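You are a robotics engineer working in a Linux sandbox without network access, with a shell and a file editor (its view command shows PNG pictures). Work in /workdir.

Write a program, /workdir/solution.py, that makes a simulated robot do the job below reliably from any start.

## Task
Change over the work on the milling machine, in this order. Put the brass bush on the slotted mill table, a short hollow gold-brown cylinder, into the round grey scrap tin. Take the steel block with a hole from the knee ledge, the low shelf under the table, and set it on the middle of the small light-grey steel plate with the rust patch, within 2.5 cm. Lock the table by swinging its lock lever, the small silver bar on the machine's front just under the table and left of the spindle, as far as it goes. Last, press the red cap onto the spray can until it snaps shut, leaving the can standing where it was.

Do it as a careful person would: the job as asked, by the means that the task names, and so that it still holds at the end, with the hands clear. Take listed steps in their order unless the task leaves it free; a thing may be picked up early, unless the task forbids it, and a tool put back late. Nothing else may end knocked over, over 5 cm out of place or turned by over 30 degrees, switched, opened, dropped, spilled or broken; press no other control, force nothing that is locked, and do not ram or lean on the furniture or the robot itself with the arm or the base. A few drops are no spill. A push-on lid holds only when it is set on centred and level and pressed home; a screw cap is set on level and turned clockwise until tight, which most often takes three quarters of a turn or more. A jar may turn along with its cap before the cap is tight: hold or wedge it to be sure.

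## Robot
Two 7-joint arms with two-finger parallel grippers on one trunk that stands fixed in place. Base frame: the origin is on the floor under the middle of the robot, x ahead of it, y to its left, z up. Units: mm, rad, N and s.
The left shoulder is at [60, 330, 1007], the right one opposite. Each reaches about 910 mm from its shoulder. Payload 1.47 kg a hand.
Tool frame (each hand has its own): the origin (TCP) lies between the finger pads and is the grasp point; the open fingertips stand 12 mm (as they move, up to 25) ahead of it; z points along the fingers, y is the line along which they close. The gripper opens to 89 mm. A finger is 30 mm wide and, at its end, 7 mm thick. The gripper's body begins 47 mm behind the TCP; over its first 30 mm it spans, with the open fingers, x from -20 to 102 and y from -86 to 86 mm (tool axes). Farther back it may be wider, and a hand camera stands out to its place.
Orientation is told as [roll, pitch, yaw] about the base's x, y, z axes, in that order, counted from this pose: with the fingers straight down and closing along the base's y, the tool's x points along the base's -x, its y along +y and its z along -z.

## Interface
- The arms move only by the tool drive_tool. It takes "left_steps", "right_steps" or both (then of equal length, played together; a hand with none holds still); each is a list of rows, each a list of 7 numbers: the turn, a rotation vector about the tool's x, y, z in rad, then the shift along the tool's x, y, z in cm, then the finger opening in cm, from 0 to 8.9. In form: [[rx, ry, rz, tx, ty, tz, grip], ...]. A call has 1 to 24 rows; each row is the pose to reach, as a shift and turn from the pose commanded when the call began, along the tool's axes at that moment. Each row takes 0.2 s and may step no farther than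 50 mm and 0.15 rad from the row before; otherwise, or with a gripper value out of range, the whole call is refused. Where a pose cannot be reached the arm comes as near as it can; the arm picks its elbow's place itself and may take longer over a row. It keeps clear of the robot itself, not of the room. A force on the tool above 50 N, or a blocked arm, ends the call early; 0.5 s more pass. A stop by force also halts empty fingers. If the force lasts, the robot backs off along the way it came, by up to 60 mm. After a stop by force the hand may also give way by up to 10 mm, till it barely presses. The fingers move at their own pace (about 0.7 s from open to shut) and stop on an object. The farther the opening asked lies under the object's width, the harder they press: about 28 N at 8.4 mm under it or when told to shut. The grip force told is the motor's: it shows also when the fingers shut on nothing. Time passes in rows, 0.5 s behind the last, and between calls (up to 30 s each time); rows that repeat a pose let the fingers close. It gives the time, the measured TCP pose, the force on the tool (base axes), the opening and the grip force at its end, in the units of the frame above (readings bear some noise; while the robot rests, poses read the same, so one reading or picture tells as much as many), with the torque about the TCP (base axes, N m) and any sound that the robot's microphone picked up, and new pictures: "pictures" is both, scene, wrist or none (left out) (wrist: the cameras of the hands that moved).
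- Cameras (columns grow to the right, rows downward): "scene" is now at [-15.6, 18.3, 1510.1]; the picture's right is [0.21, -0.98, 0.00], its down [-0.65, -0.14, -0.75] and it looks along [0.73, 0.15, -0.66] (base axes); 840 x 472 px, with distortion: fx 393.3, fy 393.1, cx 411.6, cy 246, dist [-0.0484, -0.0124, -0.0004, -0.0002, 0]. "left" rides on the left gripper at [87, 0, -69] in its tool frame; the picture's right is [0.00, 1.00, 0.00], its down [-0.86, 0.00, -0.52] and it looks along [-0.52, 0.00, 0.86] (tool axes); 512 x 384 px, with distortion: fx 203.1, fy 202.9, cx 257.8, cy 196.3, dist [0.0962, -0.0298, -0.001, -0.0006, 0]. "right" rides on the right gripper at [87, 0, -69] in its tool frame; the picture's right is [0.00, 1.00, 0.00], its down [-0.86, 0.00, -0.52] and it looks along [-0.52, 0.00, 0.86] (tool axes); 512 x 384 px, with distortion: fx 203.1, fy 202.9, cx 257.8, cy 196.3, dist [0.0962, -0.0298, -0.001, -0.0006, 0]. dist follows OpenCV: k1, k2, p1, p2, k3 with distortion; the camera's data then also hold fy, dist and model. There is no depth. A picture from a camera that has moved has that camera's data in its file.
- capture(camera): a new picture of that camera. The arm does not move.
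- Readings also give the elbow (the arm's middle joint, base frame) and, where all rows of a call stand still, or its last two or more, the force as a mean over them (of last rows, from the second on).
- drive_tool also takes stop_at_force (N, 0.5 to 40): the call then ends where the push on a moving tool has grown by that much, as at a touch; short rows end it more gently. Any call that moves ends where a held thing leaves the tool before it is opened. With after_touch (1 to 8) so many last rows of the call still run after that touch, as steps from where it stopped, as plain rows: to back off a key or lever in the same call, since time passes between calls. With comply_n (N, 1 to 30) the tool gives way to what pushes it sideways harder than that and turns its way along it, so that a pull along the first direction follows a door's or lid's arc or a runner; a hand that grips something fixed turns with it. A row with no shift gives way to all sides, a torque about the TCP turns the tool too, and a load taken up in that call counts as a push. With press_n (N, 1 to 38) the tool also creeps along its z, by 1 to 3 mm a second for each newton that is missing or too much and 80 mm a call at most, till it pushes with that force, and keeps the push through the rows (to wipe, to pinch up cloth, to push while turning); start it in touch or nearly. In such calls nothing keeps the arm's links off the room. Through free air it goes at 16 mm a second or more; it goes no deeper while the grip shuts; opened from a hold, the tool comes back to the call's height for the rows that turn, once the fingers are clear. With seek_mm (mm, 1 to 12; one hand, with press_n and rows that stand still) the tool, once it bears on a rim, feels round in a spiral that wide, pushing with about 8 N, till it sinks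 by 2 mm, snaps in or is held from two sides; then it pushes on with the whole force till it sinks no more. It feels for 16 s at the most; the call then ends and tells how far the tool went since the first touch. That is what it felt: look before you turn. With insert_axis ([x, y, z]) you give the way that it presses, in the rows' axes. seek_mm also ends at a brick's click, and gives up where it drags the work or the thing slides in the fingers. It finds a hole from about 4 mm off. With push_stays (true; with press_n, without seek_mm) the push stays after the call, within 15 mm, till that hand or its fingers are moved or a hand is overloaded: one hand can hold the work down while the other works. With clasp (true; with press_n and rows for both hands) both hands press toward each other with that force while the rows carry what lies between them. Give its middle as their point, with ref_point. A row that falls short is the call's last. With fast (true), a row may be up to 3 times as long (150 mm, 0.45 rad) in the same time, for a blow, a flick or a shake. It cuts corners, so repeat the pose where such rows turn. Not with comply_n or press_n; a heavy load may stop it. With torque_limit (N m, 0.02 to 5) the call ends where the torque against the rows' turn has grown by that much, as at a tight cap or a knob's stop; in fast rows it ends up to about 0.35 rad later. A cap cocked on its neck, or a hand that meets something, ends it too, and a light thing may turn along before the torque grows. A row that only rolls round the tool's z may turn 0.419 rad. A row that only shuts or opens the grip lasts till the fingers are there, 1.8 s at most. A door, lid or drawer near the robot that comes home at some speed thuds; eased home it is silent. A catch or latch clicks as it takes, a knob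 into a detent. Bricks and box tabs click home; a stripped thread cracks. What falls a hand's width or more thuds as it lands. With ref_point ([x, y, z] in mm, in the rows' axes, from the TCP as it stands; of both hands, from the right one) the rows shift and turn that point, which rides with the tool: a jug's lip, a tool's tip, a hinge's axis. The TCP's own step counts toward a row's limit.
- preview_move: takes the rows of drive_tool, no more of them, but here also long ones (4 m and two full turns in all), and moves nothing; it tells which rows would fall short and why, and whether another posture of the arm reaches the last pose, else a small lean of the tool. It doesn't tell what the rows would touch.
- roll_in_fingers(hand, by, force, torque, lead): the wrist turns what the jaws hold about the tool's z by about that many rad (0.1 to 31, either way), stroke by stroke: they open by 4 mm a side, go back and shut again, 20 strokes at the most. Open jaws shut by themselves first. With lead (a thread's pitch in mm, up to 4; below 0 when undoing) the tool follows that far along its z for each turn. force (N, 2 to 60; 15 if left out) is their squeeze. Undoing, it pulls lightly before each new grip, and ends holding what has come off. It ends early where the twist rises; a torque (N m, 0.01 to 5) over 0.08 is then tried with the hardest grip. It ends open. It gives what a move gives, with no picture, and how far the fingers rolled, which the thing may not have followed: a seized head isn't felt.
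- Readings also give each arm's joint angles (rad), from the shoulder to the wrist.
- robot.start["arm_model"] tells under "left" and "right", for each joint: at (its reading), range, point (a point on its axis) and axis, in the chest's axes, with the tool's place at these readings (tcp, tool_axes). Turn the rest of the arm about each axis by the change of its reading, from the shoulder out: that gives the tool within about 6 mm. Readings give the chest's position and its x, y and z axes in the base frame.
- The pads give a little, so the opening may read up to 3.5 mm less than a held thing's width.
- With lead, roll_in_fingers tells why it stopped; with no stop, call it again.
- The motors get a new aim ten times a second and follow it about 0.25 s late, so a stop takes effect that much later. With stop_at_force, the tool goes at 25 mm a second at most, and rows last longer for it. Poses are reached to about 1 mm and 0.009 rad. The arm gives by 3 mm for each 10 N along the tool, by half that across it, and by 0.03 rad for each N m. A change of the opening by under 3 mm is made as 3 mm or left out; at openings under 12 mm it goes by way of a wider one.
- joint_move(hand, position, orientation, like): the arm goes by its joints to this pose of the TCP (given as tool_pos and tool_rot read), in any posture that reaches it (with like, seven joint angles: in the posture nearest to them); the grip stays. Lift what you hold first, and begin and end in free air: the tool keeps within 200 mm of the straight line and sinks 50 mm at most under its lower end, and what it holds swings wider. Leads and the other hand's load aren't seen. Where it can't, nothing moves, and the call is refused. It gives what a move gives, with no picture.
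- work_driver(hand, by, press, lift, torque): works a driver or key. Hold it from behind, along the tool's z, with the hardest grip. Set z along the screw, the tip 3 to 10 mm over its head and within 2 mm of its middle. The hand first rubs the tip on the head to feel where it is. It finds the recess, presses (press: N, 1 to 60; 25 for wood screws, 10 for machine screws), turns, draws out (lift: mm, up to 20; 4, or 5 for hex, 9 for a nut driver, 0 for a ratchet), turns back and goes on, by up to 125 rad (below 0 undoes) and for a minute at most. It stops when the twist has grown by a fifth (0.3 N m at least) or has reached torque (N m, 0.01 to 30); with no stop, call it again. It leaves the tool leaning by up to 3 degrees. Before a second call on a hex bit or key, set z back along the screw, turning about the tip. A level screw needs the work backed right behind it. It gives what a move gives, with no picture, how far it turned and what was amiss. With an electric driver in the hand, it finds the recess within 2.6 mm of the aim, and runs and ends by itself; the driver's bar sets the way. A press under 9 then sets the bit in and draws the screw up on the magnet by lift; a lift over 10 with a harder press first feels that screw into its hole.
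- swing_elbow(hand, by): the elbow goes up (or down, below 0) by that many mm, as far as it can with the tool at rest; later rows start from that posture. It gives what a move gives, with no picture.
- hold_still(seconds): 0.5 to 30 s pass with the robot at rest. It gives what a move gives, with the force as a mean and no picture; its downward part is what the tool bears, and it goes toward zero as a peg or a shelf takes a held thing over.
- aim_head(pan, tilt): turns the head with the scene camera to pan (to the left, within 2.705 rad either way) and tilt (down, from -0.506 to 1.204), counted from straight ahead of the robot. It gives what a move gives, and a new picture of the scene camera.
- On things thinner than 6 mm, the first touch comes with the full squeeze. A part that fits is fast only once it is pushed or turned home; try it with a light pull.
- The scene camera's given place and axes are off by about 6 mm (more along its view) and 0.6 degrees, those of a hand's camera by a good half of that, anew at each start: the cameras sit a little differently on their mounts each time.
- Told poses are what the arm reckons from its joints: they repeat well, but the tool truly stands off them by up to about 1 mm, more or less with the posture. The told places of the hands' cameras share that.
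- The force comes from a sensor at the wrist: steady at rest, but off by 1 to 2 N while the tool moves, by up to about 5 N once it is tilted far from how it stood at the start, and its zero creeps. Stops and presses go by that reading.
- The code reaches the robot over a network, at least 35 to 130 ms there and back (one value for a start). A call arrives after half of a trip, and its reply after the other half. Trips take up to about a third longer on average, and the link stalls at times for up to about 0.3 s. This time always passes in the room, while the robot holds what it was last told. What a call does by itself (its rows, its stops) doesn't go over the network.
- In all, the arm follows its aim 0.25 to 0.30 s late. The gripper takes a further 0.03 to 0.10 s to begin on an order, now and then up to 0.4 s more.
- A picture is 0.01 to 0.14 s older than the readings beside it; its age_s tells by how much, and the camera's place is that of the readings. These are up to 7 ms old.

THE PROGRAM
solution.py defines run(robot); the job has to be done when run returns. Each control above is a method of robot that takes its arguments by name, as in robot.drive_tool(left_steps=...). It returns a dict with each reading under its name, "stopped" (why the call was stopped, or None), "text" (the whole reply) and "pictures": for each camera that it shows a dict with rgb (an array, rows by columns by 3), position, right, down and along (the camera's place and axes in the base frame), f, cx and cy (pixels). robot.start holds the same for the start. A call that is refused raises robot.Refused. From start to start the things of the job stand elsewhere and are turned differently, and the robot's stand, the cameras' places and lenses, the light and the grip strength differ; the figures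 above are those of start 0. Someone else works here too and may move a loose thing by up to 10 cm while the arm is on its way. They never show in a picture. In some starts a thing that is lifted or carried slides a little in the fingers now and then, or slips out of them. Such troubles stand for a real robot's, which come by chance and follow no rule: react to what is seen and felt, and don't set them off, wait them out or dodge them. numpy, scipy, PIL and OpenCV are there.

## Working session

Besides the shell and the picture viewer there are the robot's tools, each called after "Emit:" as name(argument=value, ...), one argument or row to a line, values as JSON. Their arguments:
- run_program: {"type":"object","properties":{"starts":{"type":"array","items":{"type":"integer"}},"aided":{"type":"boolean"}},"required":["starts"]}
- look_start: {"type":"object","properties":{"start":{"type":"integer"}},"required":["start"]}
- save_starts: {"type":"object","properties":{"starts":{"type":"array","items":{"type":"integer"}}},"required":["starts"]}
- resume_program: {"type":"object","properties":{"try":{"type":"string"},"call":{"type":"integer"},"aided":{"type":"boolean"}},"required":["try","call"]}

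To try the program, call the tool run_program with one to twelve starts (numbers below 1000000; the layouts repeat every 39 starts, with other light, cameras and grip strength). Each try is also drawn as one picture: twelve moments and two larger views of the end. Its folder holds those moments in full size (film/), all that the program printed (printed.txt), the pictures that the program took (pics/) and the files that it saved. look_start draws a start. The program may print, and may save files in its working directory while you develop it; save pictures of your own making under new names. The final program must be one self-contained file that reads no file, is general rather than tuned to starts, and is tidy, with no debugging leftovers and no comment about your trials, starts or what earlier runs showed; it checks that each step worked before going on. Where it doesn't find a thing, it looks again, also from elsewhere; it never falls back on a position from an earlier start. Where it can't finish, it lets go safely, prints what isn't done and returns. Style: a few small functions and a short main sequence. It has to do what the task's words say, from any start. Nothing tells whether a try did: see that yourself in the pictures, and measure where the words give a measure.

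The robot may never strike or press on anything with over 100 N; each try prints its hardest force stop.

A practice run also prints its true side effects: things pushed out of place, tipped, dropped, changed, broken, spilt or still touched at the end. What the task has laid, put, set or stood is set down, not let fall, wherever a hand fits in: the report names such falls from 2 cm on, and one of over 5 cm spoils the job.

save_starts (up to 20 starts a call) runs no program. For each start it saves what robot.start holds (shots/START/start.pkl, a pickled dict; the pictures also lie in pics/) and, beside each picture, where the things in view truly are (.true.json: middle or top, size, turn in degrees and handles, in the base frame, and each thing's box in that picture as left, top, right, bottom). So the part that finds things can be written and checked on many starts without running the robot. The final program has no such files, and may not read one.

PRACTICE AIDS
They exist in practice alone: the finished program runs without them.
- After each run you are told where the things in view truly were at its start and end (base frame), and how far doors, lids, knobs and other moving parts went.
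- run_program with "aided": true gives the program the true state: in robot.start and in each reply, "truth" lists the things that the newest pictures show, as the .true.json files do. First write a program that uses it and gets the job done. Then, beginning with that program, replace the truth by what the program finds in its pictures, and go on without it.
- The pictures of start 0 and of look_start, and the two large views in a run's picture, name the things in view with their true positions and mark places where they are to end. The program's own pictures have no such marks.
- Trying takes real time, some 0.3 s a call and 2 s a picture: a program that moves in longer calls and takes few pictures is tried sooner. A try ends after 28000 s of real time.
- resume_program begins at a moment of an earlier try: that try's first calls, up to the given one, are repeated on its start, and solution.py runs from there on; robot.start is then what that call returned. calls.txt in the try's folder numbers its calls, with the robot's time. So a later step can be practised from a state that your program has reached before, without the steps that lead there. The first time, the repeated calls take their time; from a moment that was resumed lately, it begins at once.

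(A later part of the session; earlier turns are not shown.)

```bash
cd /workdir && ls && cat mk.sh && wc -l src/*.py && cat src/a_head.py src/b_geom.py
```

```text
cam.py
cases.py
chk.py
cp.py
dbg.py
dev
dims.py
ds.py
ev.py
evm.py
fake.py
fing.py
fing2.py
frames.py
hv.py
hv2.py
hv3.py
kin.py
lg.py
log.pkl
lv.py
lv2.py
lv3.py
mk.sh
mka.sh
mm.py
mont.py
ortho.py
ov.py
pics
plan.py
plb.py
plx.py
runs
shots
show.py
solution.py
src
src_v1
src_v2
start0
t1.py
t10.py
t2.py
t3.py
t4.py
t5.py
t6.py
t7.py
t8.py
t9.py
tab.py
tn.py
tn2.py
v
cat src/a_head.py src/b_geom.py src/d_see.py src/c_hand.py src/d_job.py src/e_steps.py $@ > solution.py
   69 src/a_head.py
  150 src/b_geom.py
  145 src/c_hand.py
   45 src/d_job.py
  219 src/d_see.py
  319 src/e_steps.py
  947 total
"""Change over the work on the milling machine: bush into the tin, block onto the plate, lock the table, cap the can.

Places are in the machine's frame, which is found in the first pictures: origin on the floor under the spindle,
x into the machine, y to its left, z up, in mm. A thing's place is (x, y, height of its top, turn).
"""
import contextlib
import itertools
import math
from dataclasses import dataclass, replace
from functools import cached_property

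import cv2
import numpy as np
from scipy.spatial.transform import Rotation
from scipy.stats import gmean

UP = np.array([0.0, 0.0, 1.0])
TOOL_AT_ZERO = np.diag([-1.0, 1.0, -1.0])
OPEN = 89.0
ATTEMPTS = 4

# The machine's build.
TABLE_Z, LEDGE_Z = 940.0, 728.0
CLEAR_Z = 1070.0  # above the low things on the table
PORCH_X = -240.0  # free space in front of the table
SHAFT_Y = 124.0  # where the hand goes up and down there, so that what it lifts stays over a bare part of the ledge
LEVER_PIVOT = np.array([-155.0, 145.0, 815.0])
LEVER_TRAVEL = math.radians(70)

# Where a hand goes to look over the table and the ledge.
LEFT, MIDDLE, RIGHT = (PORCH_X, 260, 1150), (PORCH_X, 30, 1150), (PORCH_X, -220, 1200)
FAR_LEFT, FAR_RIGHT = (PORCH_X, 380, 1120), (PORCH_X, -320, 1230)
LEDGE, LEDGE_RIGHT = (PORCH_X, SHAFT_Y, 960), (PORCH_X - 30, 30, 900)

# What the arms keep clear of, as boxes with rounded corners: x from, to, y from, to, z from, to, radius.
MACHINE = [
    (-177, 120, -445, 490, 882, 940, 0),        # table
    (-130, 80, -530, -460, 770, 985, 0),        # handwheels
    (-130, 80, 505, 600, 770, 985, 0),
    (-140, 120, -275, 266, 740, 882, 0),        # saddle
    (-195, -140, -212, -192, 790, 845, 0),      # saddle lock lever
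    (-277, 120, -168, 164, 0, 728, 0),          # knee
    (-390, -277, -90, 90, 0, 690, 0),           # its handwheel
    (-260, -195, -140, 0, 728, 762, 0),         # air gun
    (-110, 60, -72, 95, 940, 965, 0),           # fixture, its clamps and studs
    (-10, 45, -160, 165, 940, 995, 0),
    (15, 15, 124, 124, 940, 1045, 12),
    (15, 15, -112, -112, 940, 1045, 12),
    (0, 0, 0, 0, 1025, 1090, 18),               # cutter and spindle
    (0, 0, 0, 0, 1085, 1400, 78),
    (-174, 400, -120, 100, 1380, 2100, 0),      # head
    (190, 500, -120, 120, 0, 2100, 0),          # column
    (-100, -15, -160, -70, 1310, 1400, 0),      # quill lock lever
    (25, 25, -240, -120, 1403, 1477, 37),       # feed lever
    (-70, 25, -340, -260, 1440, 1560, 10),
    (-290, -70, -510, -330, 1520, 1750, 10),
    (-105, -105, 175, 175, 1405, 1650, 80),     # lamp
    (-1600, -235, -1400, -520, 0, 1000, 0),     # bench and what stands on it
]
# The robot's own platform and mast, its shoulders, and its arms when they are parked, in the base frame.
TRUNK = [(-150, 175, -440, 440, 0, 745, 0), (-60, -60, 0, 0, 0, 1650, 50)]
SHOULDERS = [(60, 60, 330, 330, 0, 1085, 80), (60, 60, -330, -330, 0, 1085, 80)]
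PARKED = {"left": [(20, 60, 240, 330, 1085, 1400, 70), (60, 220, 330, 720, 1120, 1400, 70)],
          "right": [(20, 60, -330, -240, 1085, 1400, 70), (60, 220, -720, -330, 1120, 1400, 70)]}


class Failed(Exception):
    """A step, or one attempt at it, did not work."""


# ---------------------------------------------------------------- geometry

def about_z(angle):
    return Rotation.from_rotvec(UP * angle).as_matrix()


def wrap(angle, period):
    return (angle + period / 2) % period - period / 2


def aim(heading, tilt):
    """Tool axes with the fingers leaning forward by tilt along heading, and the camera on top."""
    return Rotation.from_euler("ZYZ", [heading, math.pi - tilt, math.pi]).as_matrix()


def tips_ahead(opening):
    """How far the fingertips, which swing on links, stand ahead of the TCP."""
    return math.sqrt(55 ** 2 - (opening / 2 - 9) ** 2) - 30


def hand_balls(opening):
    """Balls (x, y, z, radius) in the tool frame that cover the hand; the fingers count as thin."""
    half, tip = opening / 2, tips_ahead(opening)
    balls = [(92, 0, -78, 27), (60, 0, -105, 14), (0, 0, -140, 44), (0, 0, -190, 46), (0, 0, -245, 54)]
    for side in (1, -1):
        balls += [(x, side * (half + 4), tip - back, 0) for x in (-9, 9) for back in (6, 32)]
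        balls += [(0, side * (half + 24), tip - 62, 18), (0, side * (half / 2 + 46), -65, 18),
                  (0, side * 22, -68, 22), (0, side * 14, -100, 36)]
    return np.array(balls, float)


def room_to(boxes, centres, radii):
    """The smallest gap between boxes and each set of balls."""
    boxes = np.array(boxes, float)
    at = centres[:, :, None, :]
    out = np.maximum(np.maximum(boxes[:, 0:6:2] - at, at - boxes[:, 1:6:2]), 0)
    level = np.maximum(np.hypot(out[..., 0], out[..., 1]) - boxes[:, 6], 0)
    gap = np.hypot(level, out[..., 2])
    return (np.where(gap > 0, gap, -5).min(2) - radii).min(1)


class Arm:
    """Kinematics of one arm in the machine's frame, for many postures at once."""

    def __init__(self, start, name, frame):
        model, chest = start["arm_model"][name], np.array(start["chest position"])
        self.frame = frame
        self.rest = np.array(model["at"])
        self.points = frame.point(np.array(model["point"]) + chest)
        self.axes = np.array(model["axis"]) @ frame.axes
        self.tcp = frame.point(np.array(model["tcp"]) + chest)
        self.tool = frame.axes.T @ np.array(model["tool_axes"]).T
        self.low, self.high = np.array(model["range"]).T
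        self.low[3] = 0.42  # the elbow is straight here
        self.shoulder = self.points[0]
        self.body = TRUNK + PARKED["right" if name == "left" else "left"]

    def forward(self, joints):
        turn, shift = np.tile(np.eye(3), (len(joints), 1, 1)), np.zeros((len(joints), 3))
        points, axes = [], []
        for point, axis, angle in zip(self.points, self.axes, (joints - self.rest).T):
            points.append(turn @ point + shift)
            axes.append(turn @ axis)
            turn = turn @ Rotation.from_rotvec(np.outer(angle, axis)).as_matrix()
            shift = points[-1] - turn @ point
        return turn @ self.tcp + shift, turn @ self.tool, np.stack(points, 1), np.stack(axes, 1)

    def inverse(self, joints, places, turns, rounds):
        """Least-motion steps toward the poses, as the robot takes them; also the miss in mm."""
        for left in range(rounds, -1, -1):
            tcp, tool, points, axes = self.forward(joints)
            miss = np.hstack([(places - tcp) / 300, Rotation.from_matrix(turns @ tool.transpose(0, 2, 1)).as_rotvec()])
            if not left:
                return joints, 300 * np.linalg.norm(miss, axis=1)
            slope = np.concatenate([np.cross(axes, tcp[:, None] - points) / 300, axes], 2)
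            pull = np.linalg.solve(slope.transpose(0, 2, 1) @ slope + 1e-3 * np.eye(6), miss[..., None])
            step = (slope @ pull)[..., 0]
            joints = np.clip(joints + step / np.maximum(1, abs(step).max(1, keepdims=True) / 0.3), self.low, self.high)

    def elbow_up(self, places, turns, lean):
        """Postures for the poses with the elbow up, leaning sideways by about lean."""
        wrist = places - 247 * turns[:, :, 2] - self.shoulder
        joints = np.tile([0, -0.2, 0, 1.9, 0, 0.8, 0.0], (len(places), 1))
        joints[:, 0] = (np.arctan2(wrist[:, 1], wrist[:, 0]) + self.frame.yaw + lean) * self.axes[0, 2]
        joints[:, 2] = -lean * self.axes[0, 2]
        return self.inverse(joints, places, turns, 25)[0]

    def posture(self, heading, lean, elbow, wrist):
        return np.array([(heading + self.frame.yaw) * self.axes[0, 2], lean, 0, elbow, 0, wrist, 0])

    def way(self, start, goal, boxes, variant=0):
        """Postures from start to goal in short hops: direct if there is room, else with the hand drawn in."""
        hands = self.forward(np.array([start, goal]))[0] - self.shoulder
        first, last = (self.posture(math.atan2(y, x), -0.75, 2.15, 1.8) for x, y, _ in hands)
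        plain = np.array([[start, *vias, goal] for vias in itertools.product((start, first, last), (first, last, goal))])
        varied = np.tile(plain, (8, 1, 1))
        varied[:, 1:3] += np.random.default_rng(variant).normal(0, 0.2, (len(varied), 2, 7))
        ways = np.clip(varied if variant else np.vstack([plain, varied]), self.low, self.high)
        passed = np.linspace(ways[:, :-1], ways[:, 1:], 11, axis=2)[:, :, 1:]
        rooms = self.room(passed.reshape(-1, 7), OPEN, boxes).reshape(len(ways), -1)
        lengths = np.linalg.norm(np.diff(ways, axis=1), axis=2)
        price = (np.repeat(lengths, 10, 1) * (1 + (np.maximum(55 - rooms, 0) / 15) ** 3)).sum(1)
        price[-len(varied):] *= 1.3
        if rooms[price.argmin()].min() < 3:
            return None
        hops = [np.linspace(a, b, 2 + int(abs(b - a)[:6].max()))[1:]
                for a, b in itertools.pairwise(ways[price.argmin()]) if abs(b - a).max() > 0.01]
        return np.vstack(hops or [goal])

    def room(self, joints, opening, boxes):
        """The smallest gap between each posture and the boxes or the rest of the robot."""
        tcp, tool, points, _ = self.forward(joints)
        balls = hand_balls(opening)
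        hand = np.concatenate([tcp[:, None] + balls[:, :3] @ tool.transpose(0, 2, 1), points[:, 5:6]], 1)
        radii = np.append(balls[:, 3], 62)
        links = np.stack([points[:, 3] + share * (points[:, 5] - points[:, 3]) for share in (0, 0.3, 0.65)], 1)
        return np.min([room_to(boxes, hand, radii), room_to(boxes, links, 72),
                       room_to(self.body + SHOULDERS, self.frame.to_base(hand), radii),
                       room_to(self.body, self.frame.to_base(links), 72)], 0)

    def trace(self, joints, routes, boxes):
        """Follow routes of (place, axes, opening); gives the least room (mm) and joint slack (rad) on each."""
        room, slack = np.full(len(joints), np.inf), np.full(len(joints), np.inf)
        for leg in zip(*routes):
            places, turns, openings = (np.array(part) for part in zip(*leg))
            tcp, tool, _, _ = self.forward(joints)
            swing = Rotation.from_matrix(turns @ tool.transpose(0, 2, 1)).as_rotvec()
            count = 1 + int(max(np.linalg.norm(places - tcp, axis=1).max() / 40, abs(swing).max() / 0.2))
            for share in np.arange(1, count + 1) / count:
                joints, miss = self.inverse(joints, tcp + share * (places - tcp),
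                                            Rotation.from_rotvec(share * swing).as_matrix() @ tool, 3)
                room = np.minimum(room, self.room(joints, openings[0], boxes))
                free = np.minimum(joints - self.low, self.high - joints).min(1)
                slack = np.minimum(slack, np.where(miss < 2, free, -1))
        return room, slack


class Frame:
    """Where the machine stands in the base frame."""

    def __init__(self, x=0.0, y=0.0, yaw=0.0):
        self.origin, self.yaw, self.axes = np.array([x, y, 0.0]), yaw, about_z(yaw)

    def point(self, in_base):
        return (in_base - self.origin) @ self.axes

    def to_base(self, point):
        return point @ self.axes.T + self.origin
```

```bash
cd /workdir && cat src/d_see.py
```

```text
# ---------------------------------------------------------------- seeing

class View:
    """A picture made ready for matching: undistorted, with its brightness, tints and edge directions."""

    def __init__(self, picture, frame, eye_error=0, cast=0):
        lens = np.array([[picture["f"], 0, picture["cx"]], [0, picture["fy"], picture["cy"]], [0, 0, 1]])
        twice = np.diag([2, 2, 1]) @ lens
        height, width, _ = picture["rgb"].shape
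        maps = cv2.initUndistortRectifyMap(lens, np.array(picture["dist"]), None, twice, (2 * width, 2 * height), 5)
        rgb = cv2.remap(np.float32(picture["rgb"]), *maps, cv2.INTER_LINEAR, borderValue=[np.nan] * 3)
        logs = np.log(cv2.GaussianBlur(rgb, (9, 9), 1.4) + 8)
        slope = cv2.Sobel(logs, -1, 1, 0) + 1j * cv2.Sobel(logs, -1, 0, 1)
        edge = np.nan_to_num(slope ** 2).sum(2) / (cv2.GaussianBlur(np.nan_to_num(abs(slope) ** 2).sum(2), (0, 0), 5) + 0.02)
        self.edge = edge * (1 / (abs(edge) + 0.7))  # its phase is twice the direction across the edge
        self.light = logs.mean(2)
        self.tint = logs[..., 0] - logs[..., 1] + 1j * (logs[..., 1] - logs[..., 2]) - cast
        self.eye = frame.point(np.array(picture["position"])) + eye_error
        self.matrix = np.float32(twice @ np.array([picture[axis] for axis in ("right", "down", "along")]) @ frame.axes)

    def pixels(self, points):
        """Column + i row of each point."""
        u, v, depth = np.moveaxis(np.float32(points - self.eye) @ self.matrix.T, -1, 0)
        return (u + 1j * v) / np.maximum(depth, 1e-3)

    def read(self, layer, pixels):
        """The layer's values there, and NaN outside the picture."""
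        rows, columns = np.rint(pixels.imag), np.rint(pixels.real)
        inside = (rows >= 0) & (rows < layer.shape[0]) & (columns >= 0) & (columns < layer.shape[1])
        return np.where(inside, layer[np.int32(rows * inside), np.int32(columns * inside)], np.nan)

    def edge_fit(self, strokes):
        """How well edges in the picture run along each set of short strokes, from -1 to 1."""
        ends = self.pixels(strokes)
        along = ends[..., 1] - ends[..., 0] + 1e-6
        fit = -(self.read(self.edge, ends.mean(-1)) * along.conj() / along).real
        return np.nan_to_num(fit).mean(-1)

    def contrast_fit(self, pairs):
        """How well the first points of each set of pairs are lighter than the second, from -1 to 1."""
        light = self.read(self.light, self.pixels(pairs))
        return np.nan_to_num(np.tanh(1.5 * (light[..., 0] - light[..., 1]))).mean(-1)

    def tint_fit(self, points, tint):
        """How well each set of points shows a tint (redness, its spread, yellowness, its spread), from 0 to 1."""
        seen = self.read(self.tint, self.pixels(points))
        off = ((seen.real - tint[0]) / tint[1]) ** 2 + ((seen.imag - tint[2]) / tint[3]) ** 2
        return np.nan_to_num(1 / (1 + off ** 2)).mean(-1)


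def strokes(*corners, count):
    """Short strokes, as pairs of points, along the straight lines through the corners."""
    points = np.vstack([np.linspace(a, b, count + 1)[:-1] for a, b in itertools.pairwise(corners)] + [corners[-1]])
    return np.stack([points[:-1], points[1:]], 1)


def ring(radius, depth, count=24, arc=math.pi):
    """Strokes round a level circle under a thing's top; an arc is the part that faces the camera."""
    return strokes(*[(radius * math.cos(a), radius * math.sin(a), -depth) for a in np.linspace(-arc, arc, count + 1)],
                   count=1)


def mirrored(line, axis):
    return np.vstack([line, line * np.where(np.arange(3) == axis, -1, 1)])


def sides(half_x, half_y, count):
    """The two pairs of opposite sides of a rectangle."""
    return [mirrored(strokes((-half_x, half_y, 0), (half_x, half_y, 0), count=count), 1),
            mirrored(strokes((half_x, -half_y, 0), (half_x, half_y, 0), count=count), 0)]


@dataclass
class Kind:
    """What a thing looks like, from the middle of its top."""
    width: float
    height: float
    period: float   # of its symmetry; 0 if it is round
    least: float    # fit that counts as a sighting
    grounds: list   # x from, to, y from, to and z of what it may stand on
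    lines: list     # sets of strokes, each of which has to show as edges
    faces: list     # (strokes, tint) that have to show; the first does not depend on the turn

    def placed(self, view, poses, points):
        """The points for each pose; a round thing is turned to face the camera."""
        turn = poses[:, 3] if self.period else np.arctan2(*(view.eye[:2] - poses[:, :2]).T[::-1])
        axes = np.float32(Rotation.from_rotvec(np.outer(-turn, UP)).as_matrix())
        placed = np.float32(points.reshape(-1, 3)) @ axes + np.float32(poses[:, None, :3])
        return placed.reshape(len(poses), *points.shape)

    def tint_fits(self, view, poses):
        return (view.tint_fit(self.placed(view, poses, points[:, 0]), tint) for points, tint in self.faces)

    def fit(self, view, poses):
        edges = [view.edge_fit(self.placed(view, poses, line)) for line in self.lines]
        return gmean(np.maximum(edges, 0.01)) * gmean(np.array(list(self.tint_fits(view, poses))) + 0.05)


BRASS, RUST, RED = (0.23, 0.11, 0.52, 0.28), (0.26, 0.2, 0.2, 0.18), (1, 0.5, 0.11, 0.2)
STEEL, OLIVE, CREAM = (-0.01, 0.07, -0.04, 0.08), (0.014, 0.045, 0.148, 0.045), (0.04, 0.07, 0.09, 0.09)
ON_TABLE, ON_PLATE, ON_CAN = ((-170, 110, -400, 450, z) for z in (TABLE_Z, TABLE_Z + 16, TABLE_Z + 130))
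ON_LEDGE = (-277, -150, -168, 164, LEDGE_Z)
KINDS = {
    "cap": Kind(66, 46, 0, 0.18, [ON_TABLE, ON_CAN], [np.vstack([ring(31, 3, 32), ring(33, 46, 12, 1.3)])],
                [(np.vstack([ring(27, 1, 8), ring(32, 15, 6, 1.2), ring(32, 38, 6, 1.2)]), RED)]),
    "can": Kind(66, 161, 0, 0.14, [ON_TABLE],
                [np.vstack([ring(8, 2, 10), ring(13, 10, 8), ring(16, 12, 8), ring(32, 34, 32),
                            mirrored(strokes((4, 32, -40), (4, 32, -150), count=8), 1)])],
                [(np.vstack([ring(3, 0, 4), ring(22, 24, 8)]), CREAM), (ring(32.5, 155, 8, 0.9), RED)]),
    "bush": Kind(42, 45, 0, 0.28, [ON_TABLE, ON_PLATE], [ring(21, 2), ring(13.8, 1)], [(ring(17, 0, 12), BRASS)]),
    "tin": Kind(86, 60, 0, 0.34, [ON_TABLE], [ring(42, 0, 48)], [(np.vstack([ring(37, 0, 16), ring(38, 25, 12)]), OLIVE)]),
    "plate": Kind(140, 16, math.pi, 0.32, [ON_TABLE], sides(70, 50, 12),
                  [(np.vstack([ring(12, 0, 3), ring(24, 0, 12) * [1.5, 1, 1]]), RUST), (np.vstack(sides(65, 45, 6)), STEEL)]),
    "block": Kind(42, 36, math.pi / 2, 0.37, [ON_LEDGE, ON_TABLE, ON_PLATE], [*sides(20, 20, 8), ring(5.8, 2, 16)],
                  [(ring(16, 0, 12), STEEL)]),
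}


def grid(*axes):
    return np.stack(np.meshgrid(*axes), -1).reshape(-1, len(axes))


def best_pose(fit, poses, steps):
    """The best fitting pose and its fit: the best of the given poses are improved in ever finer steps."""
    nudges = np.unique(grid(*[(-step, 0, step) for step in steps]), axis=0)
    for share, keep in ((0.6, 60), (0.4, 20), (0.25, 6), (0.15, 3), (0.1, 1), (0, 1)):
        fits = np.concatenate([fit(part) for part in np.array_split(poses, 1 + len(poses) // 4000)])
        poses = (poses[np.argsort(-fits)[:keep], None] + share * nudges).reshape(-1, len(steps))
    return poses[0], fits.max()


def find(view, kind):
    """Where in the picture's reach the thing stands best, and how well it fits there."""
    spots = np.vstack([grid(np.arange(x0, x1, 3), np.arange(y0, y1, 3), z + kind.height, 0)
                       for x0, x1, y0, y1, z in kind.grounds])
    spots = spots[(np.linalg.norm(spots[:, :3] - view.eye, axis=1) < 480) & (spots[:, 2] < view.eye[2] - 50)]
    spots = spots[next(kind.tint_fits(view, spots)) > 0.25] if len(spots) else spots
    if not len(spots):
        return None, 0
    poses = spots[:, None] + np.outer(np.arange(0, kind.period or 0.1, 0.175), [0, 0, 0, 1])
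    return best_pose(lambda poses: kind.fit(view, poses), poses.reshape(-1, 4), (3, 3, 0, 0.15 * bool(kind.period)))


def find_held(view, kind, hand):
    """Where the top of the thing is between the fingers, which may squash it, and how well it fits there."""
    squash = [1, min(1, hand.read("gripper_width") / kind.width), 1]
    kind = replace(kind, period=math.pi, lines=[line * squash for line in kind.lines])
    places = hand.place + grid(np.arange(-24, 25, 2), 0, np.arange(-14, 35, 2)) @ hand.axes.T
    poses = np.insert(places, 3, math.atan2(hand.axes[0, 1], -hand.axes[1, 1]), axis=1)
    return best_pose(lambda poses: kind.fit(view, poses), poses, (2, 2, 2, 0))


def calibrate(view, hand):
    """By how a hand's camera shows the open grey fingers: how far it sits off its told place, and its colour cast."""
    outline = mirrored(np.vstack([
        strokes((15, 52.7, -25), (15, 51.3, 9), count=12), strokes((15, 45, 11), (15, 51.3, 11), count=4),
        strokes((11, 44.5, 11), (-11, 44.5, 11), count=6), strokes((-15, 44.5, 7), (-15, 44.5, -23), count=10),
        ring(3.8, 0, 12)[..., ::-1] + (17, 52.6, -35.4)]), 1)
    error, _ = best_pose(lambda errors: view.edge_fit((outline - errors[:, None, None]) @ hand.axes.T + hand.place),
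                         grid(*[np.arange(-14.0, 15)] * 3), (1, 1, 1))
    grey = mirrored(grid(15, np.arange(47, 51), np.arange(-22, 5)), 1)
    return error, np.nanmean(view.read(view.tint, view.pixels((grey - error) @ hand.axes.T + hand.place)))


def border(start, end, lighter, count):
    """Pairs of points, the lighter one first, on both sides of a straight border."""
    across = np.multiply.outer([[1, -1], [0.4, -0.4]], lighter)
    return (np.linspace(start, end, count)[:, None, None] + across).reshape(-1, 2, 3)


MACHINE_MARKS = np.vstack([
    border((-162.5, -370, TABLE_Z), (-162.5, 400, TABLE_Z), (-7, 0, 0), 16),    # the table's front rim and gutter
    border((-181, -420, TABLE_Z), (-181, 460, TABLE_Z), (7, 0, 0), 10),
    *[border((x + side, -360, TABLE_Z), (x + side, 390, TABLE_Z), (side, 0, 0), 6)  # its slots
      for x in (-152.5, -95, -30, 33) for side in (6.5, -6.5)],
    *[border((-140, y, TABLE_Z), (80, y, TABLE_Z), (0, side, 0), 6)             # the pockets at its ends
      for y, side in ((452, 16), (403, -16), (-378, 12))],
    border((-180, 120, LEDGE_Z), (-150, 120, LEDGE_Z), (0, -16, 0), 4),         # the cover of the knee's ways
    border((-180, -146, LEDGE_Z), (-150, -146, LEDGE_Z), (0, 16, 0), 4),
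    border((-161, 135, 815), (-161, 135, 815), (0, -9, 0), 3),                  # the ends of the lock lever
    border((-169, 81, 815), (-169, 81, 815), (0, 9, 0), 3),
])


def find_machine(views):
    """The machine's frame and its fit, from views in the base frame: the robot's stand is sought across the slots,
    then along them."""
    def fit(stands):
        axes = np.float32(Rotation.from_rotvec(np.outer(-stands[:, 3], UP)).as_matrix())
        marks = np.float32(MACHINE_MARKS.reshape(-1, 3) - stands[:, None, :3]) @ axes
        return np.mean([view.contrast_fit(marks.reshape(len(stands), -1, 2, 3)) for view in views], 0)

    stand, quality = np.zeros(4), 0
    for _ in range(2):
        across = grid(np.arange(-1000, -500, 4), stand[1], 0, np.arange(-1.3, 1.3, 0.015))
        stand, _ = best_pose(fit, across, (4, 0, 0, 0.015))
        along = stand + grid(np.arange(-70, 71, 4), np.arange(-300, 300, 6), 0, 0)
        stand, quality = best_pose(fit, along, (4, 8, 0, 0.01))
    return Frame(*-(about_z(stand[3]) @ stand[:3])[:2], stand[3]), quality


BAR_ENDS = np.array([(-1, -5, 1.5), (-14, -62, 2)])  # from the lever's pivot, while it is open
BAR_MARKS = np.vstack([border((-46, side, 0), (-3, side, 0), (0, -0.7 * side, 0), 8) for side in (4.5, -4.5)]
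                      + [border((0, -2, 0), (0, 2, 0), (-3.5, 0, 0), 5)])  # along and across the bar, from its tip


def find_lever(view):
    """The lever's pivot and angle, and how well its bright bar fits there."""
    def fit(poses):
        turn = Rotation.from_rotvec(np.outer(poses[:, 3], [1, 0, 0]))
        root, tip = (poses[:, :3] + turn.apply(end) for end in BAR_ENDS)
        axes = np.stack([tip - root, np.cross(tip - root, tip - view.eye), tip], 1)
        axes /= np.linalg.norm(axes, axis=2, keepdims=True)
        return view.contrast_fit(BAR_MARKS @ axes[:, None] + tip[:, None, None])

    poses = grid(np.arange(-14, 15, 2), np.arange(-18, 19, 2), 0, np.arange(-0.1, 1.4, 0.05)) + [*LEVER_PIVOT, 0]
    return best_pose(fit, poses, (2, 2, 0, 0.05))
```

```bash
cd /workdir && cat src/c_hand.py src/d_job.py
```

```text
# ---------------------------------------------------------------- moving

class Hand:
    """One arm with its gripper and camera, commanded in the machine's frame."""

    def __init__(self, job, name):
        self.job, self.robot, self.name = job, job.robot, name
        self.opening, self.parked, self.trail = OPEN, False, []
        self.eye_error, self.cast = calibrate(View(self.robot.start["pictures"][name], job.frame), self)

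    @cached_property
    def arm(self):
        return Arm(self.robot.start, self.name, self.job.frame)

    def view(self):
        picture = self.robot.capture(camera=self.name)["pictures"][self.name]
        return View(picture, self.job.frame, self.axes @ self.eye_error, self.cast)

    def views(self):
        """A view from here, then others from farther back."""
        yield self.view()
        for _ in range(2):
            self.move(self.place - [35, 0, 0])
            yield self.view()

    def read(self, what):
        return np.array(self.job.reply[f"{self.name}_{what}"])

    @property
    def place(self):
        return self.job.frame.point(self.read("tool_pos"))

    @property
    def axes(self):
        return self.job.frame.axes.T @ Rotation.from_euler("xyz", self.read("tool_rot")).as_matrix() @ TOOL_AT_ZERO

    @property
    def force(self):
        return self.read("ft_force") @ self.job.frame.axes

    @property
    def holding(self):
        return self.opening == 0 and self.read("gripper_width") > 20

    def bearing(self, place):
        return math.atan2(*(place[:2] - self.arm.shoulder[:2])[::-1])

    def drive(self, poses, **limits):
        """One call through the poses; gives why it stopped early, or None."""
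        place, axes = self.place, self.axes
        rows = [[*Rotation.from_matrix(axes.T @ turn).as_rotvec().tolist(), *((to - place) @ axes / 10).tolist(),
                 self.opening / 10] for to, turn in poses]
        self.job.reply = self.robot.drive_tool(**{self.name + "_steps": rows}, **limits)
        self.job.heard += "".join(line for line in self.job.reply["text"].splitlines() if line.startswith("heard"))
        return self.job.reply["stopped"]

    def line(self, place, axes=None, step=30.0, **limits):
        """Go straight, easing in and out; gives why it stopped early, or None."""
        start, turn = self.place, self.axes
        swing = Rotation.from_matrix(turn.T @ (turn if axes is None else axes)).as_rotvec()
        count = math.ceil(1.57 * max(np.linalg.norm(place - start) / step, np.linalg.norm(swing) / 0.13, 0.1))
        poses = [(start + share * (place - start), turn @ Rotation.from_rotvec(share * swing).as_matrix())
                 for share in (1 - np.cos(np.arange(1, count + 1) / count * math.pi)) / 2]
        for first in range(0, count, 24):
            stopped = self.drive(poses[first:first + 24], **limits)
            if stopped:
                return stopped
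        return None

    def move(self, place, axes=None, **how):
        self.trail.append((self.place, self.axes))
        stopped = self.line(place, axes, **how)
        if stopped or np.linalg.norm(self.place - place) > 6:
            raise Failed(f"the {self.name} hand did not get through ({stopped or 'out of reach'})")

    def follow(self, route, **how):
        for place, axes, _ in route:
            self.move(place, axes, **how)

    def hop(self, joints):
        frame, (place, axes, _, _) = self.job.frame, self.arm.forward(joints[None])
        angles = Rotation.from_matrix(frame.axes @ axes[0] @ TOOL_AT_ZERO).as_euler("xyz")
        self.job.reply = self.robot.joint_move(hand=self.name, position=frame.to_base(place[0]).tolist(),
                                               orientation=angles.tolist(), like=joints.tolist())
        if self.job.reply["stopped"]:
            raise Failed(f"the {self.name} arm was stopped ({self.job.reply['stopped']})")

    def swing(self, goal):
        """Go by the joints into a posture, by another way if the robot refuses one; tells whether there was a way."""
        for variant in range(4):
            way = self.arm.way(self.read("joint angles"), goal, self.job.boxes(), variant)
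            if way is not None:
                with contextlib.suppress(self.robot.Refused):
                    for joints in way:
                        self.hop(joints)
                    return True
        return False

    def park(self):
        """Turn the arm out to its own side, clear of the work and of the other arm."""
        posture = self.arm.posture(1.25 if self.name == "left" else -1.25, -0.35, 1.9, 1.65)
        self.parked = self.parked or self.swing(posture)
        if not self.parked:
            raise Failed(f"no free way to park the {self.name} arm")

    def grip(self, opening):
        self.opening = opening
        self.drive([(self.place, self.axes)] * 4)
        return float(self.read("gripper_width"))


def costs(hand, options, joints, boxes):
    """The price of each (preference, route): low with room to spare and slack in the joints, endless if blocked."""
    room, slack = hand.arm.trace(joints, [route for _, route in options], boxes)
    price = np.array([preference for preference, _ in options])
    price = price + 0.1 * np.maximum(20 - room, 0) ** 2 + 150 * np.maximum(0.45 - slack, 0) ** 2
    return np.where((room > 1) & (slack > 0.03), price, np.inf)


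def best_from_here(hand, options, boxes):
    """The best of the routes for a hand that goes on from its present posture."""
    price = costs(hand, options, np.tile(hand.read("joint angles"), (len(options), 1)), boxes)
    if np.isinf(price.min()):
        raise Failed("no free way on from here")
    return options[price.argmin()][1]


def begin_best(hands, options_for, boxes):
    """Choose a hand, a posture and a route; park the other hand and bring this one to the route's start."""
    choices = []
    for hand in hands:
        options, leans = zip(*itertools.product(options_for(hand), (-0.7, 0, 0.7)))
        places, turns, _ = (np.array(part) for part in zip(*[route[0] for _, route in options]))
        joints = hand.arm.elbow_up(places, turns, np.array(leans))
        price = costs(hand, options, joints, boxes) + 2 * np.abs(leans) + abs(joints[:, 4]) + 1.5 * hand.parked
        choices += [(price[i], hand, options[i][1], joints[i]) for i in np.argsort(price)[:3] if np.isfinite(price[i])]
    for _, hand, route, joints in sorted(choices, key=lambda choice: choice[0]):
        for other in hands:
            if other is not hand:
                other.park()
        hand.parked = False
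        if hand.swing(joints):
            return hand, route
    raise Failed("neither hand has a free way there")


class Job:
    """The robot's last readings, the machine's frame and where each thing was last seen."""

    def __init__(self, robot):
        self.robot, self.reply, self.frame = robot, robot.start, Frame()
        self.seen, self.heard = {}, ""
        self.hands = [Hand(self, name) for name in ("left", "right")]

    def box(self, name, cut=0):
        x, y, top, _ = self.seen[name]
        return x, x, y, y, top - KINDS[name].height, top - cut, KINDS[name].width / 2

    def boxes(self, errand=None):
        """What is in the way; on an errand not its thing, nor the part of its target that the hand works at."""
        cuts = {errand.thing: math.inf, errand.target: errand.overlap} if errand else {}
        return MACHINE + [self.box(name, cuts.get(name, 0)) for name in self.seen
                          if cuts.get(name, 0) < KINDS[name].height]

    def spot(self, view, name):
        """Note where the view shows the thing, if it does; half the fit will do where it was last seen."""
        pose, fit = find(view, KINDS[name])
        stayed = name in self.seen and fit > 0 and np.linalg.norm((pose - self.seen[name])[:3]) < 12
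        if fit < KINDS[name].least / (2 if stayed else 1):
            return False
        self.seen[name] = pose
        return True

    def scan(self, hand, names):
        """Which of the things, and of the bulky ones not seen so far, the hand's camera shows."""
        view = hand.view()
        found = {name for name in names | {"tin", "plate", "can", "cap"} - set(self.seen) if self.spot(view, name)}
        if "cap" in found and self.seen["cap"][2] > TABLE_Z + KINDS["can"].height:
            self.seen["can"] = self.seen["cap"] - [0, 0, CAP.rest, 0]
            found.add("can")
        return found

    def look(self, hand, name):
        """See the thing afresh from close by; gives how far it is from where it was last seen."""
        before = self.seen[name]
        for view in hand.views():
            if self.spot(view, name):
                return np.linalg.norm((self.seen[name] - before)[:3])
        raise Failed(f"the {name} is not where it was")
```

```bash
cd /workdir && cat src/e_steps.py; cat dev/log.py
```

```text
# ---------------------------------------------------------------- carrying

@dataclass
class Errand:
    """How a thing is taken and set down on its target."""
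    thing: str
    target: str
    depth: float        # of the grip under the thing's top
    gape: float         # of the fingers on the way to it
    release: float      # of the fingers to let go
    tilts: tuple        # of the hand in degrees, best first
    carry: float        # height of the thing's top on the way
    rest: float         # height of its top over the target's when it is down
    overlap: float      # how far the hand reaches down past the target's top
    within: float       # how near the target's middle it has to end
    stand_off: float    # from where the camera sees the target past the thing
    views: tuple        # from where to look for both


BUSH = Errand("bush", "tin", depth=8, gape=70, release=47, tilts=(15, 22, 30, 38), carry=1062, rest=-3, overlap=60,
              within=28, stand_off=25, views=(LEFT, FAR_LEFT, MIDDLE, RIGHT))
BLOCK = Errand("block", "plate", depth=9, gape=62, release=62, tilts=(35, 45, 55, 63, 72), carry=1030, rest=36, overlap=0,
               within=17, stand_off=135, views=(LEFT, LEDGE, LEDGE_RIGHT, FAR_LEFT, MIDDLE))
CAP = Errand("cap", "can", depth=14, gape=OPEN, release=OPEN, tilts=(42, 50, 34, 58), carry=1162, rest=15, overlap=35,
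             within=5, stand_off=95, views=(RIGHT, FAR_RIGHT, MIDDLE, LEFT))


def view_routes(place):
    best = 55 if place[2] > 1000 else 40
    for heading, tilt in itertools.product((0, -0.4, 0.4, -0.8, 0.8), (best, best - 10, best - 20, best + 10)):
        yield 8 * abs(heading) + abs(best - tilt) / 4, [(np.array(place, float), aim(heading, math.radians(tilt)), OPEN)]


def scan_from(job, place, names):
    """Which of the things are seen from that place; none if no hand gets there."""
    with contextlib.suppress(Failed):
        hand, _ = begin_best(job.hands, lambda hand: view_routes(place), job.boxes())
        hand.grip(OPEN)
        return job.scan(hand, names)
    return set()


def is_home(job, errand):
    """Look from one place after another till the thing and its target are both seen; is it on the target's middle?"""
    missing = {errand.thing, errand.target}
    for place in errand.views:
        missing -= scan_from(job, place, missing)
        if not missing:
            x, y, z, _ = job.seen[errand.thing] - job.seen[errand.target]
            return math.hypot(x, y) < errand.within and abs(z - errand.rest) < 20
    raise Failed("did not find the " + " and the ".join(sorted(missing)))


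def way_in(place, height):
    """Corners of the way from the porch to a place: across the table, or down past its edge."""
    if place[2] > TABLE_Z:
        return [np.array([PORCH_X, place[1], height]), np.array([place[0], place[1], height]), place]
    return [np.array([PORCH_X, SHAFT_Y, height]), np.array([PORCH_X, SHAFT_Y, place[2]]), place]


def level(direction):
    return direction - UP * direction[2]


def put_routes(job, hand, errand, axes, hold):
    """Routes (look, above, down, clear) that keep the thing level; hold is its top's middle in the tool frame."""
    goal, width = job.seen[errand.target][:3] + UP * errand.rest, KINDS[errand.thing].width
    for off in (0, -0.5, 0.5):
        turn = aim(hand.bearing(goal) + off, math.acos(-axes[2, 2]))
        down = goal - turn @ hold
        above = down + UP * (errand.carry - goal[2])
        look = above - errand.stand_off * about_z(hand.bearing(goal) + off)[:, 0]
        clear = down + UP * max(60, CLEAR_Z - down[2])
        yield 4 * abs(off), [(look, turn, width), (above, turn, width),
                             (down, turn, errand.release), (clear, turn, errand.release)]


def grasp_headings(hand, spot, period):
    """(Price, heading) for the hand: near its bearing, and square to a thing's sides or so nearly that it will follow."""
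    bearing = hand.bearing(spot)
    if not period:
        return [(4 * abs(off), bearing + off) for off in np.arange(-3, 4) * 0.3]
    squares = wrap(spot[3] - bearing, period) + np.array([-1, 0, 1]) * period
    return [(4 * abs(off + skew) + 40 * abs(skew), bearing + off + skew)
            for off in squares for skew in (0, -0.2, 0.2) if abs(off + skew) < 1.7]


def fetch_routes(job, hand, errand):
    """Routes from the porch to the hover (third pose), the grasp, up to carrying height and on to the target."""
    spot, kind = job.seen[errand.thing], KINDS[errand.thing]
    for (rank, tilt), (price, heading) in itertools.product(enumerate(errand.tilts), grasp_headings(hand, spot, kind.period)):
        axes = aim(heading, math.radians(tilt))
        hold = errand.depth * axes[2] + [0, 0, tips_ahead(kind.width) - 13]
        grasp = spot[:3] - axes @ hold
        height = grasp[2] + errand.carry - spot[2]
        route = [(place, axes, errand.gape)
                 for place in way_in(grasp + 58 * UP - 35 * level(axes[:, 2]), height + 25) + [grasp]]
        route += [(place, axes, kind.width) for place in way_in(grasp + 18 * UP, height)[::-1]]
        if spot[2] > TABLE_Z:
            route[-1] = route[-2]
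        balls = hand_balls(errand.gape)
        beside = room_to([job.box(errand.target)], grasp + balls[None, :, :3] @ axes.T, balls[:, 3])[0]
        for extra, rest in put_routes(job, hand, errand, axes, hold):
            yield 1.5 * rank + price + max(8 - beside, 0) ** 2 + extra, route + rest


def fetch(job, errand):
    """Take the thing, looking at it afresh from just above, and lift it; gives the hand."""
    hand, route = begin_best(job.hands, lambda hand: fetch_routes(job, hand, errand), job.boxes(errand))
    hand.grip(errand.gape)
    hand.follow(route[1:3])
    for _ in range(ATTEMPTS):
        moved = job.look(hand, errand.thing)
        route = best_from_here(hand, [(price, route[2:]) for price, route in fetch_routes(job, hand, errand)],
                               job.boxes(errand))
        hand.follow(route[:1])
        if moved < 12:
            break
    hand.follow(route[1:2], stop_at_force=8)
    width = hand.grip(0)
    if not 0.7 < width / KINDS[errand.thing].width < 1.1:
        hand.grip(errand.gape)
        raise Failed(f"the fingers shut to {width:.0f} mm, not on the {errand.thing}")
    hand.trail = []
    hand.follow(route[2:5])
    return hand


def hold_of(hand, errand):
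    """Where the middle of the held thing's top is, in the tool frame."""
    kind = KINDS[errand.thing]
    pose, fit = find_held(hand.view(), kind, hand)
    if not hand.holding or fit < kind.least / 2:
        raise Failed(f"the {errand.thing} is not in the fingers as it was taken")
    return (pose[:3] - hand.place) @ hand.axes


def lower(job, hand, errand):
    """Carry the held thing over its target, looking at both afresh, and lower it till it bears."""
    hold = hold_of(hand, errand)
    for _ in range(ATTEMPTS):
        route = best_from_here(hand, list(put_routes(job, hand, errand, hand.axes, hold)), job.boxes(errand))
        hand.follow(route[:1])
        if job.look(hand, errand.target) < 12:
            break
    hold = hold_of(hand, errand)
    _, above, (down, axes, _), _ = next(put_routes(job, hand, errand, hand.axes, hold))[1]
    hand.follow([above])
    touched = hand.line(down - 30 * UP, axes, step=5, stop_at_force=3)
    if not touched or not hand.holding or hand.place[2] > down[2] + 16:
        raise Failed(f"the {errand.thing} did not come to rest on the {errand.target}")


def let_go(hand, opening):
    hand.grip(opening)
    hand.line(hand.place + 60 * UP, step=15)


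def withdraw(hand):
    """Rise above the things on the table; from under it, come out to the porch first."""
    place = hand.place
    if place[2] < CLEAR_Z:
        corners = way_in(place, CLEAR_Z)
        for corner in corners[1:2] if place[2] > TABLE_Z else corners[1::-1]:
            hand.move(corner)


def recover(hand):
    """After a mishap: set what is still held back where it came from, and get clear."""
    if hand.holding and hand.trail:
        (place, axes), *back = hand.trail
        for pose in back[::-1]:
            hand.line(*pose)
        hand.line(place - 8 * UP, axes, step=5, stop_at_force=4)
    if hand.holding:
        let_go(hand, min(hand.read("gripper_width") + 20, OPEN))
    withdraw(hand)


def press_shut(job, hand):
    """Press the held cap down bit by bit till it is heard to snap; then ease off."""
    for _ in range(12):
        if "snap" in job.heard or hand.force[2] > 32 or hand.line(hand.place - 4 * UP, step=2):
            break
    if "snap" not in job.heard:
        raise Failed("the cap did not snap shut")
    hand.line(hand.place + UP * 0.7 * hand.force[2], step=4)


def bring(job, errand):
    """Take the thing to its target, leave it there, and see that it stays."""
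    hand = fetch(job, errand)
    lower(job, hand, errand)
    if errand is CAP:
        press_shut(job, hand)
    let_go(hand, errand.release)
    job.seen[errand.thing] = job.seen[errand.target] + [0, 0, errand.rest, 0]
    withdraw(hand)
    if not is_home(job, errand):
        raise Failed(f"the {errand.thing} is off the middle of the {errand.target}")


# ---------------------------------------------------------------- the steps

def find_work(job):
    """Find the machine in the hands' pictures, from higher up if need be, and the tall things on its table."""
    for _ in range(ATTEMPTS):
        frame, fit = find_machine([hand.view() for hand in job.hands])
        if fit > 0.25:
            job.frame = frame
            return scan_from(job, RIGHT, set())
        for hand in job.hands:
            hand.line(hand.place + [-10, 0, 20])
    raise Failed("did not find the milling machine")


def scrap_bush(job):
    if not is_home(job, BUSH):
        bring(job, BUSH)


def set_block(job):
    if not is_home(job, BLOCK):
        bring(job, BLOCK)


def cap_can(job):
    if not (is_home(job, CAP) and "snap" in job.heard):
        job.heard = ""
        bring(job, CAP)


def see_lever(hand):
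    """The lever's pivot and angle."""
    for view in hand.views():
        pose, fit = find_lever(view)
        if fit > 0.55:
            return pose[:3], pose[3]
    raise Failed("did not find the lever")


def lever_strokes(pivot, axes):
    """TCP places for two strokes of the shut fingers: down on the bar while it goes lightly, then,
    for leverage where it gets stiff, with their side against its very end."""
    def stroke(angles, reach, finger):
        return [pivot + Rotation.from_rotvec([angle, 0, 0]).apply([-14, -reach, 4.5]) - axes @ finger
                for angle in angles]
    return stroke(np.linspace(-0.2, 0.88, 7), 50, [-15, -7, 13]), stroke((0.8, LEVER_TRAVEL), 61, [-1, -9, 13])


def lever_routes(pivot):
    for heading, tilt in itertools.product((0, -0.3, 0.3), (74, 66)):
        axes = aim(heading, math.radians(tilt))
        light, stiff = lever_strokes(pivot, axes)
        places = way_in(light[0] - [75, 0, 0], 1060) + light[::3] + stiff
        yield 10 * abs(heading) + (74 - tilt) / 4, [(place, axes, 0) for place in places]


def push_home(hand, way, firm, most):
    """Push harder bit by bit, straight along way, till a firm push gains no more ground; then ease off."""
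    free = hand.force
    for _ in range(45):
        before, push = hand.place, free - hand.force
        stopped = hand.line(before + 3.3 * way - 0.3 * (push - (push @ way) * way))
        push = free - hand.force
        if stopped or push @ way > most or (push @ way > firm and (hand.place - before) @ way < 0.2):
            break
    hand.line(hand.place - 0.6 * push)


def lock_table(job):
    """Swing the lever round till it gives no more, and see that it stands at its stop."""
    hand, route = begin_best(job.hands, lambda hand: lever_routes(LEVER_PIVOT), job.boxes())
    hand.grip(0)
    hand.follow(route[1:3])
    axes = route[0][1]
    light, stiff = lever_strokes(see_lever(hand)[0], axes)
    hand.move(light[0], axes, stop_at_force=8)
    beside = stiff[0] - [0, 12, 0]
    for place in [*light[1:], beside + 14 * UP, beside]:
        hand.line(place, axes)
    push_home(hand, np.array([0, 0.92, -0.39]), firm=33, most=43)
    hand.line(beside, axes)
    hand.move(route[2][0] - 20 * UP, axes)
    if see_lever(hand)[1] < LEVER_TRAVEL - 0.07:
        raise Failed("the lever is short of its stop")
    withdraw(hand)


def attempt(job, step):
    """Try a step a few times, starting from a fresh look each time; tells whether it worked."""
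    for _ in range(ATTEMPTS):
        try:
            step(job)
            return True
        except (Failed, job.robot.Refused) as trouble:
            print(f"{step.__name__}: {trouble}")
        for hand in job.hands:
            with contextlib.suppress(Failed, job.robot.Refused):
                recover(hand)
    return False


def park(job):
    for hand in job.hands:
        hand.park()


def run(robot):
    steps = [(scrap_bush, "bush into the tin"), (set_block, "block onto the plate"),
             (lock_table, "lock the table"), (cap_can, "cap onto the can")]
    job = Job(robot)
    if attempt(job, find_work):
        while steps and attempt(job, steps[0][0]):
            steps.pop(0)
        attempt(job, park)
    print("Not done: " + "; ".join(words for _, words in steps) if steps else "All done.")


import pickle,inspect
NAMES=dict(bush='blind bush',tin='scrap tin',block='half-chamfered steel block',plate='steel plate',cap='lid',can='penetrating oil can',lever='table lock lever')
LOG=[]; ALL={}; FR=[]
def things(rep):
    t=rep.get('truth') or []; return {x['name']:x for x in (t['things'] if isinstance(t,dict) else t)}
def log(job,tag,rep):
    now=things(rep); ALL.update(now)
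    if not FR and 'table lock lever' in ALL:
        t=ALL['table lock lever']; yaw=math.atan2(t['axis'][1],t['axis'][0]); o=np.array(t['pivot'])-about_z(yaw)@LEVER_PIVOT; FR.extend((o[0],o[1],yaw))
    for cam,p in rep['pictures'].items():
        q={k:v for k,v in p.items() if k!='rgb'}; q['png']=cv2.imencode('.png',p['rgb'])[1]
        LOG.append(dict(tag=tag,cam=cam,pic=q,frame=tuple(FR),used=(*job.frame.origin[:2],job.frame.yaw),now=now,all=dict(ALL),rep={k:v for k,v in job.reply.items() if k not in('pictures','truth','text')},prior=dict(job.seen),found=[]))
    pickle.dump(LOG,open('log.pkl','wb'))
def view(self):
    if not LOG: log(self.job,'start',self.robot.start)
    rep=self.robot.capture(camera=self.name); f=inspect.currentframe().f_back
    if f.f_code.co_name=='views': f=f.f_back
    n=f.f_code.co_name
    log(self.job,{'look':lambda:'look '+f.f_locals['name'],'hold_of':lambda:'held '+f.f_locals['errand'].thing,'see_lever':lambda:'lever'}.get(n,lambda:n)(),rep)
    return View(rep["pictures"][self.name], self.job.frame, self.axes @ self.eye_error, self.cast)
Hand.view=view
def wrapf(fn,label):
    def g(*a):
        r=fn(*a); LOG[-1]['found'].append((label or [k for k in KINDS if KINDS[k] is a[1]][0],*r)); pickle.dump(LOG,open('log.pkl','wb')); return r
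    return g
find=wrapf(find,None); find_held=wrapf(find_held,None); find_lever=wrapf(find_lever,'lever')
```

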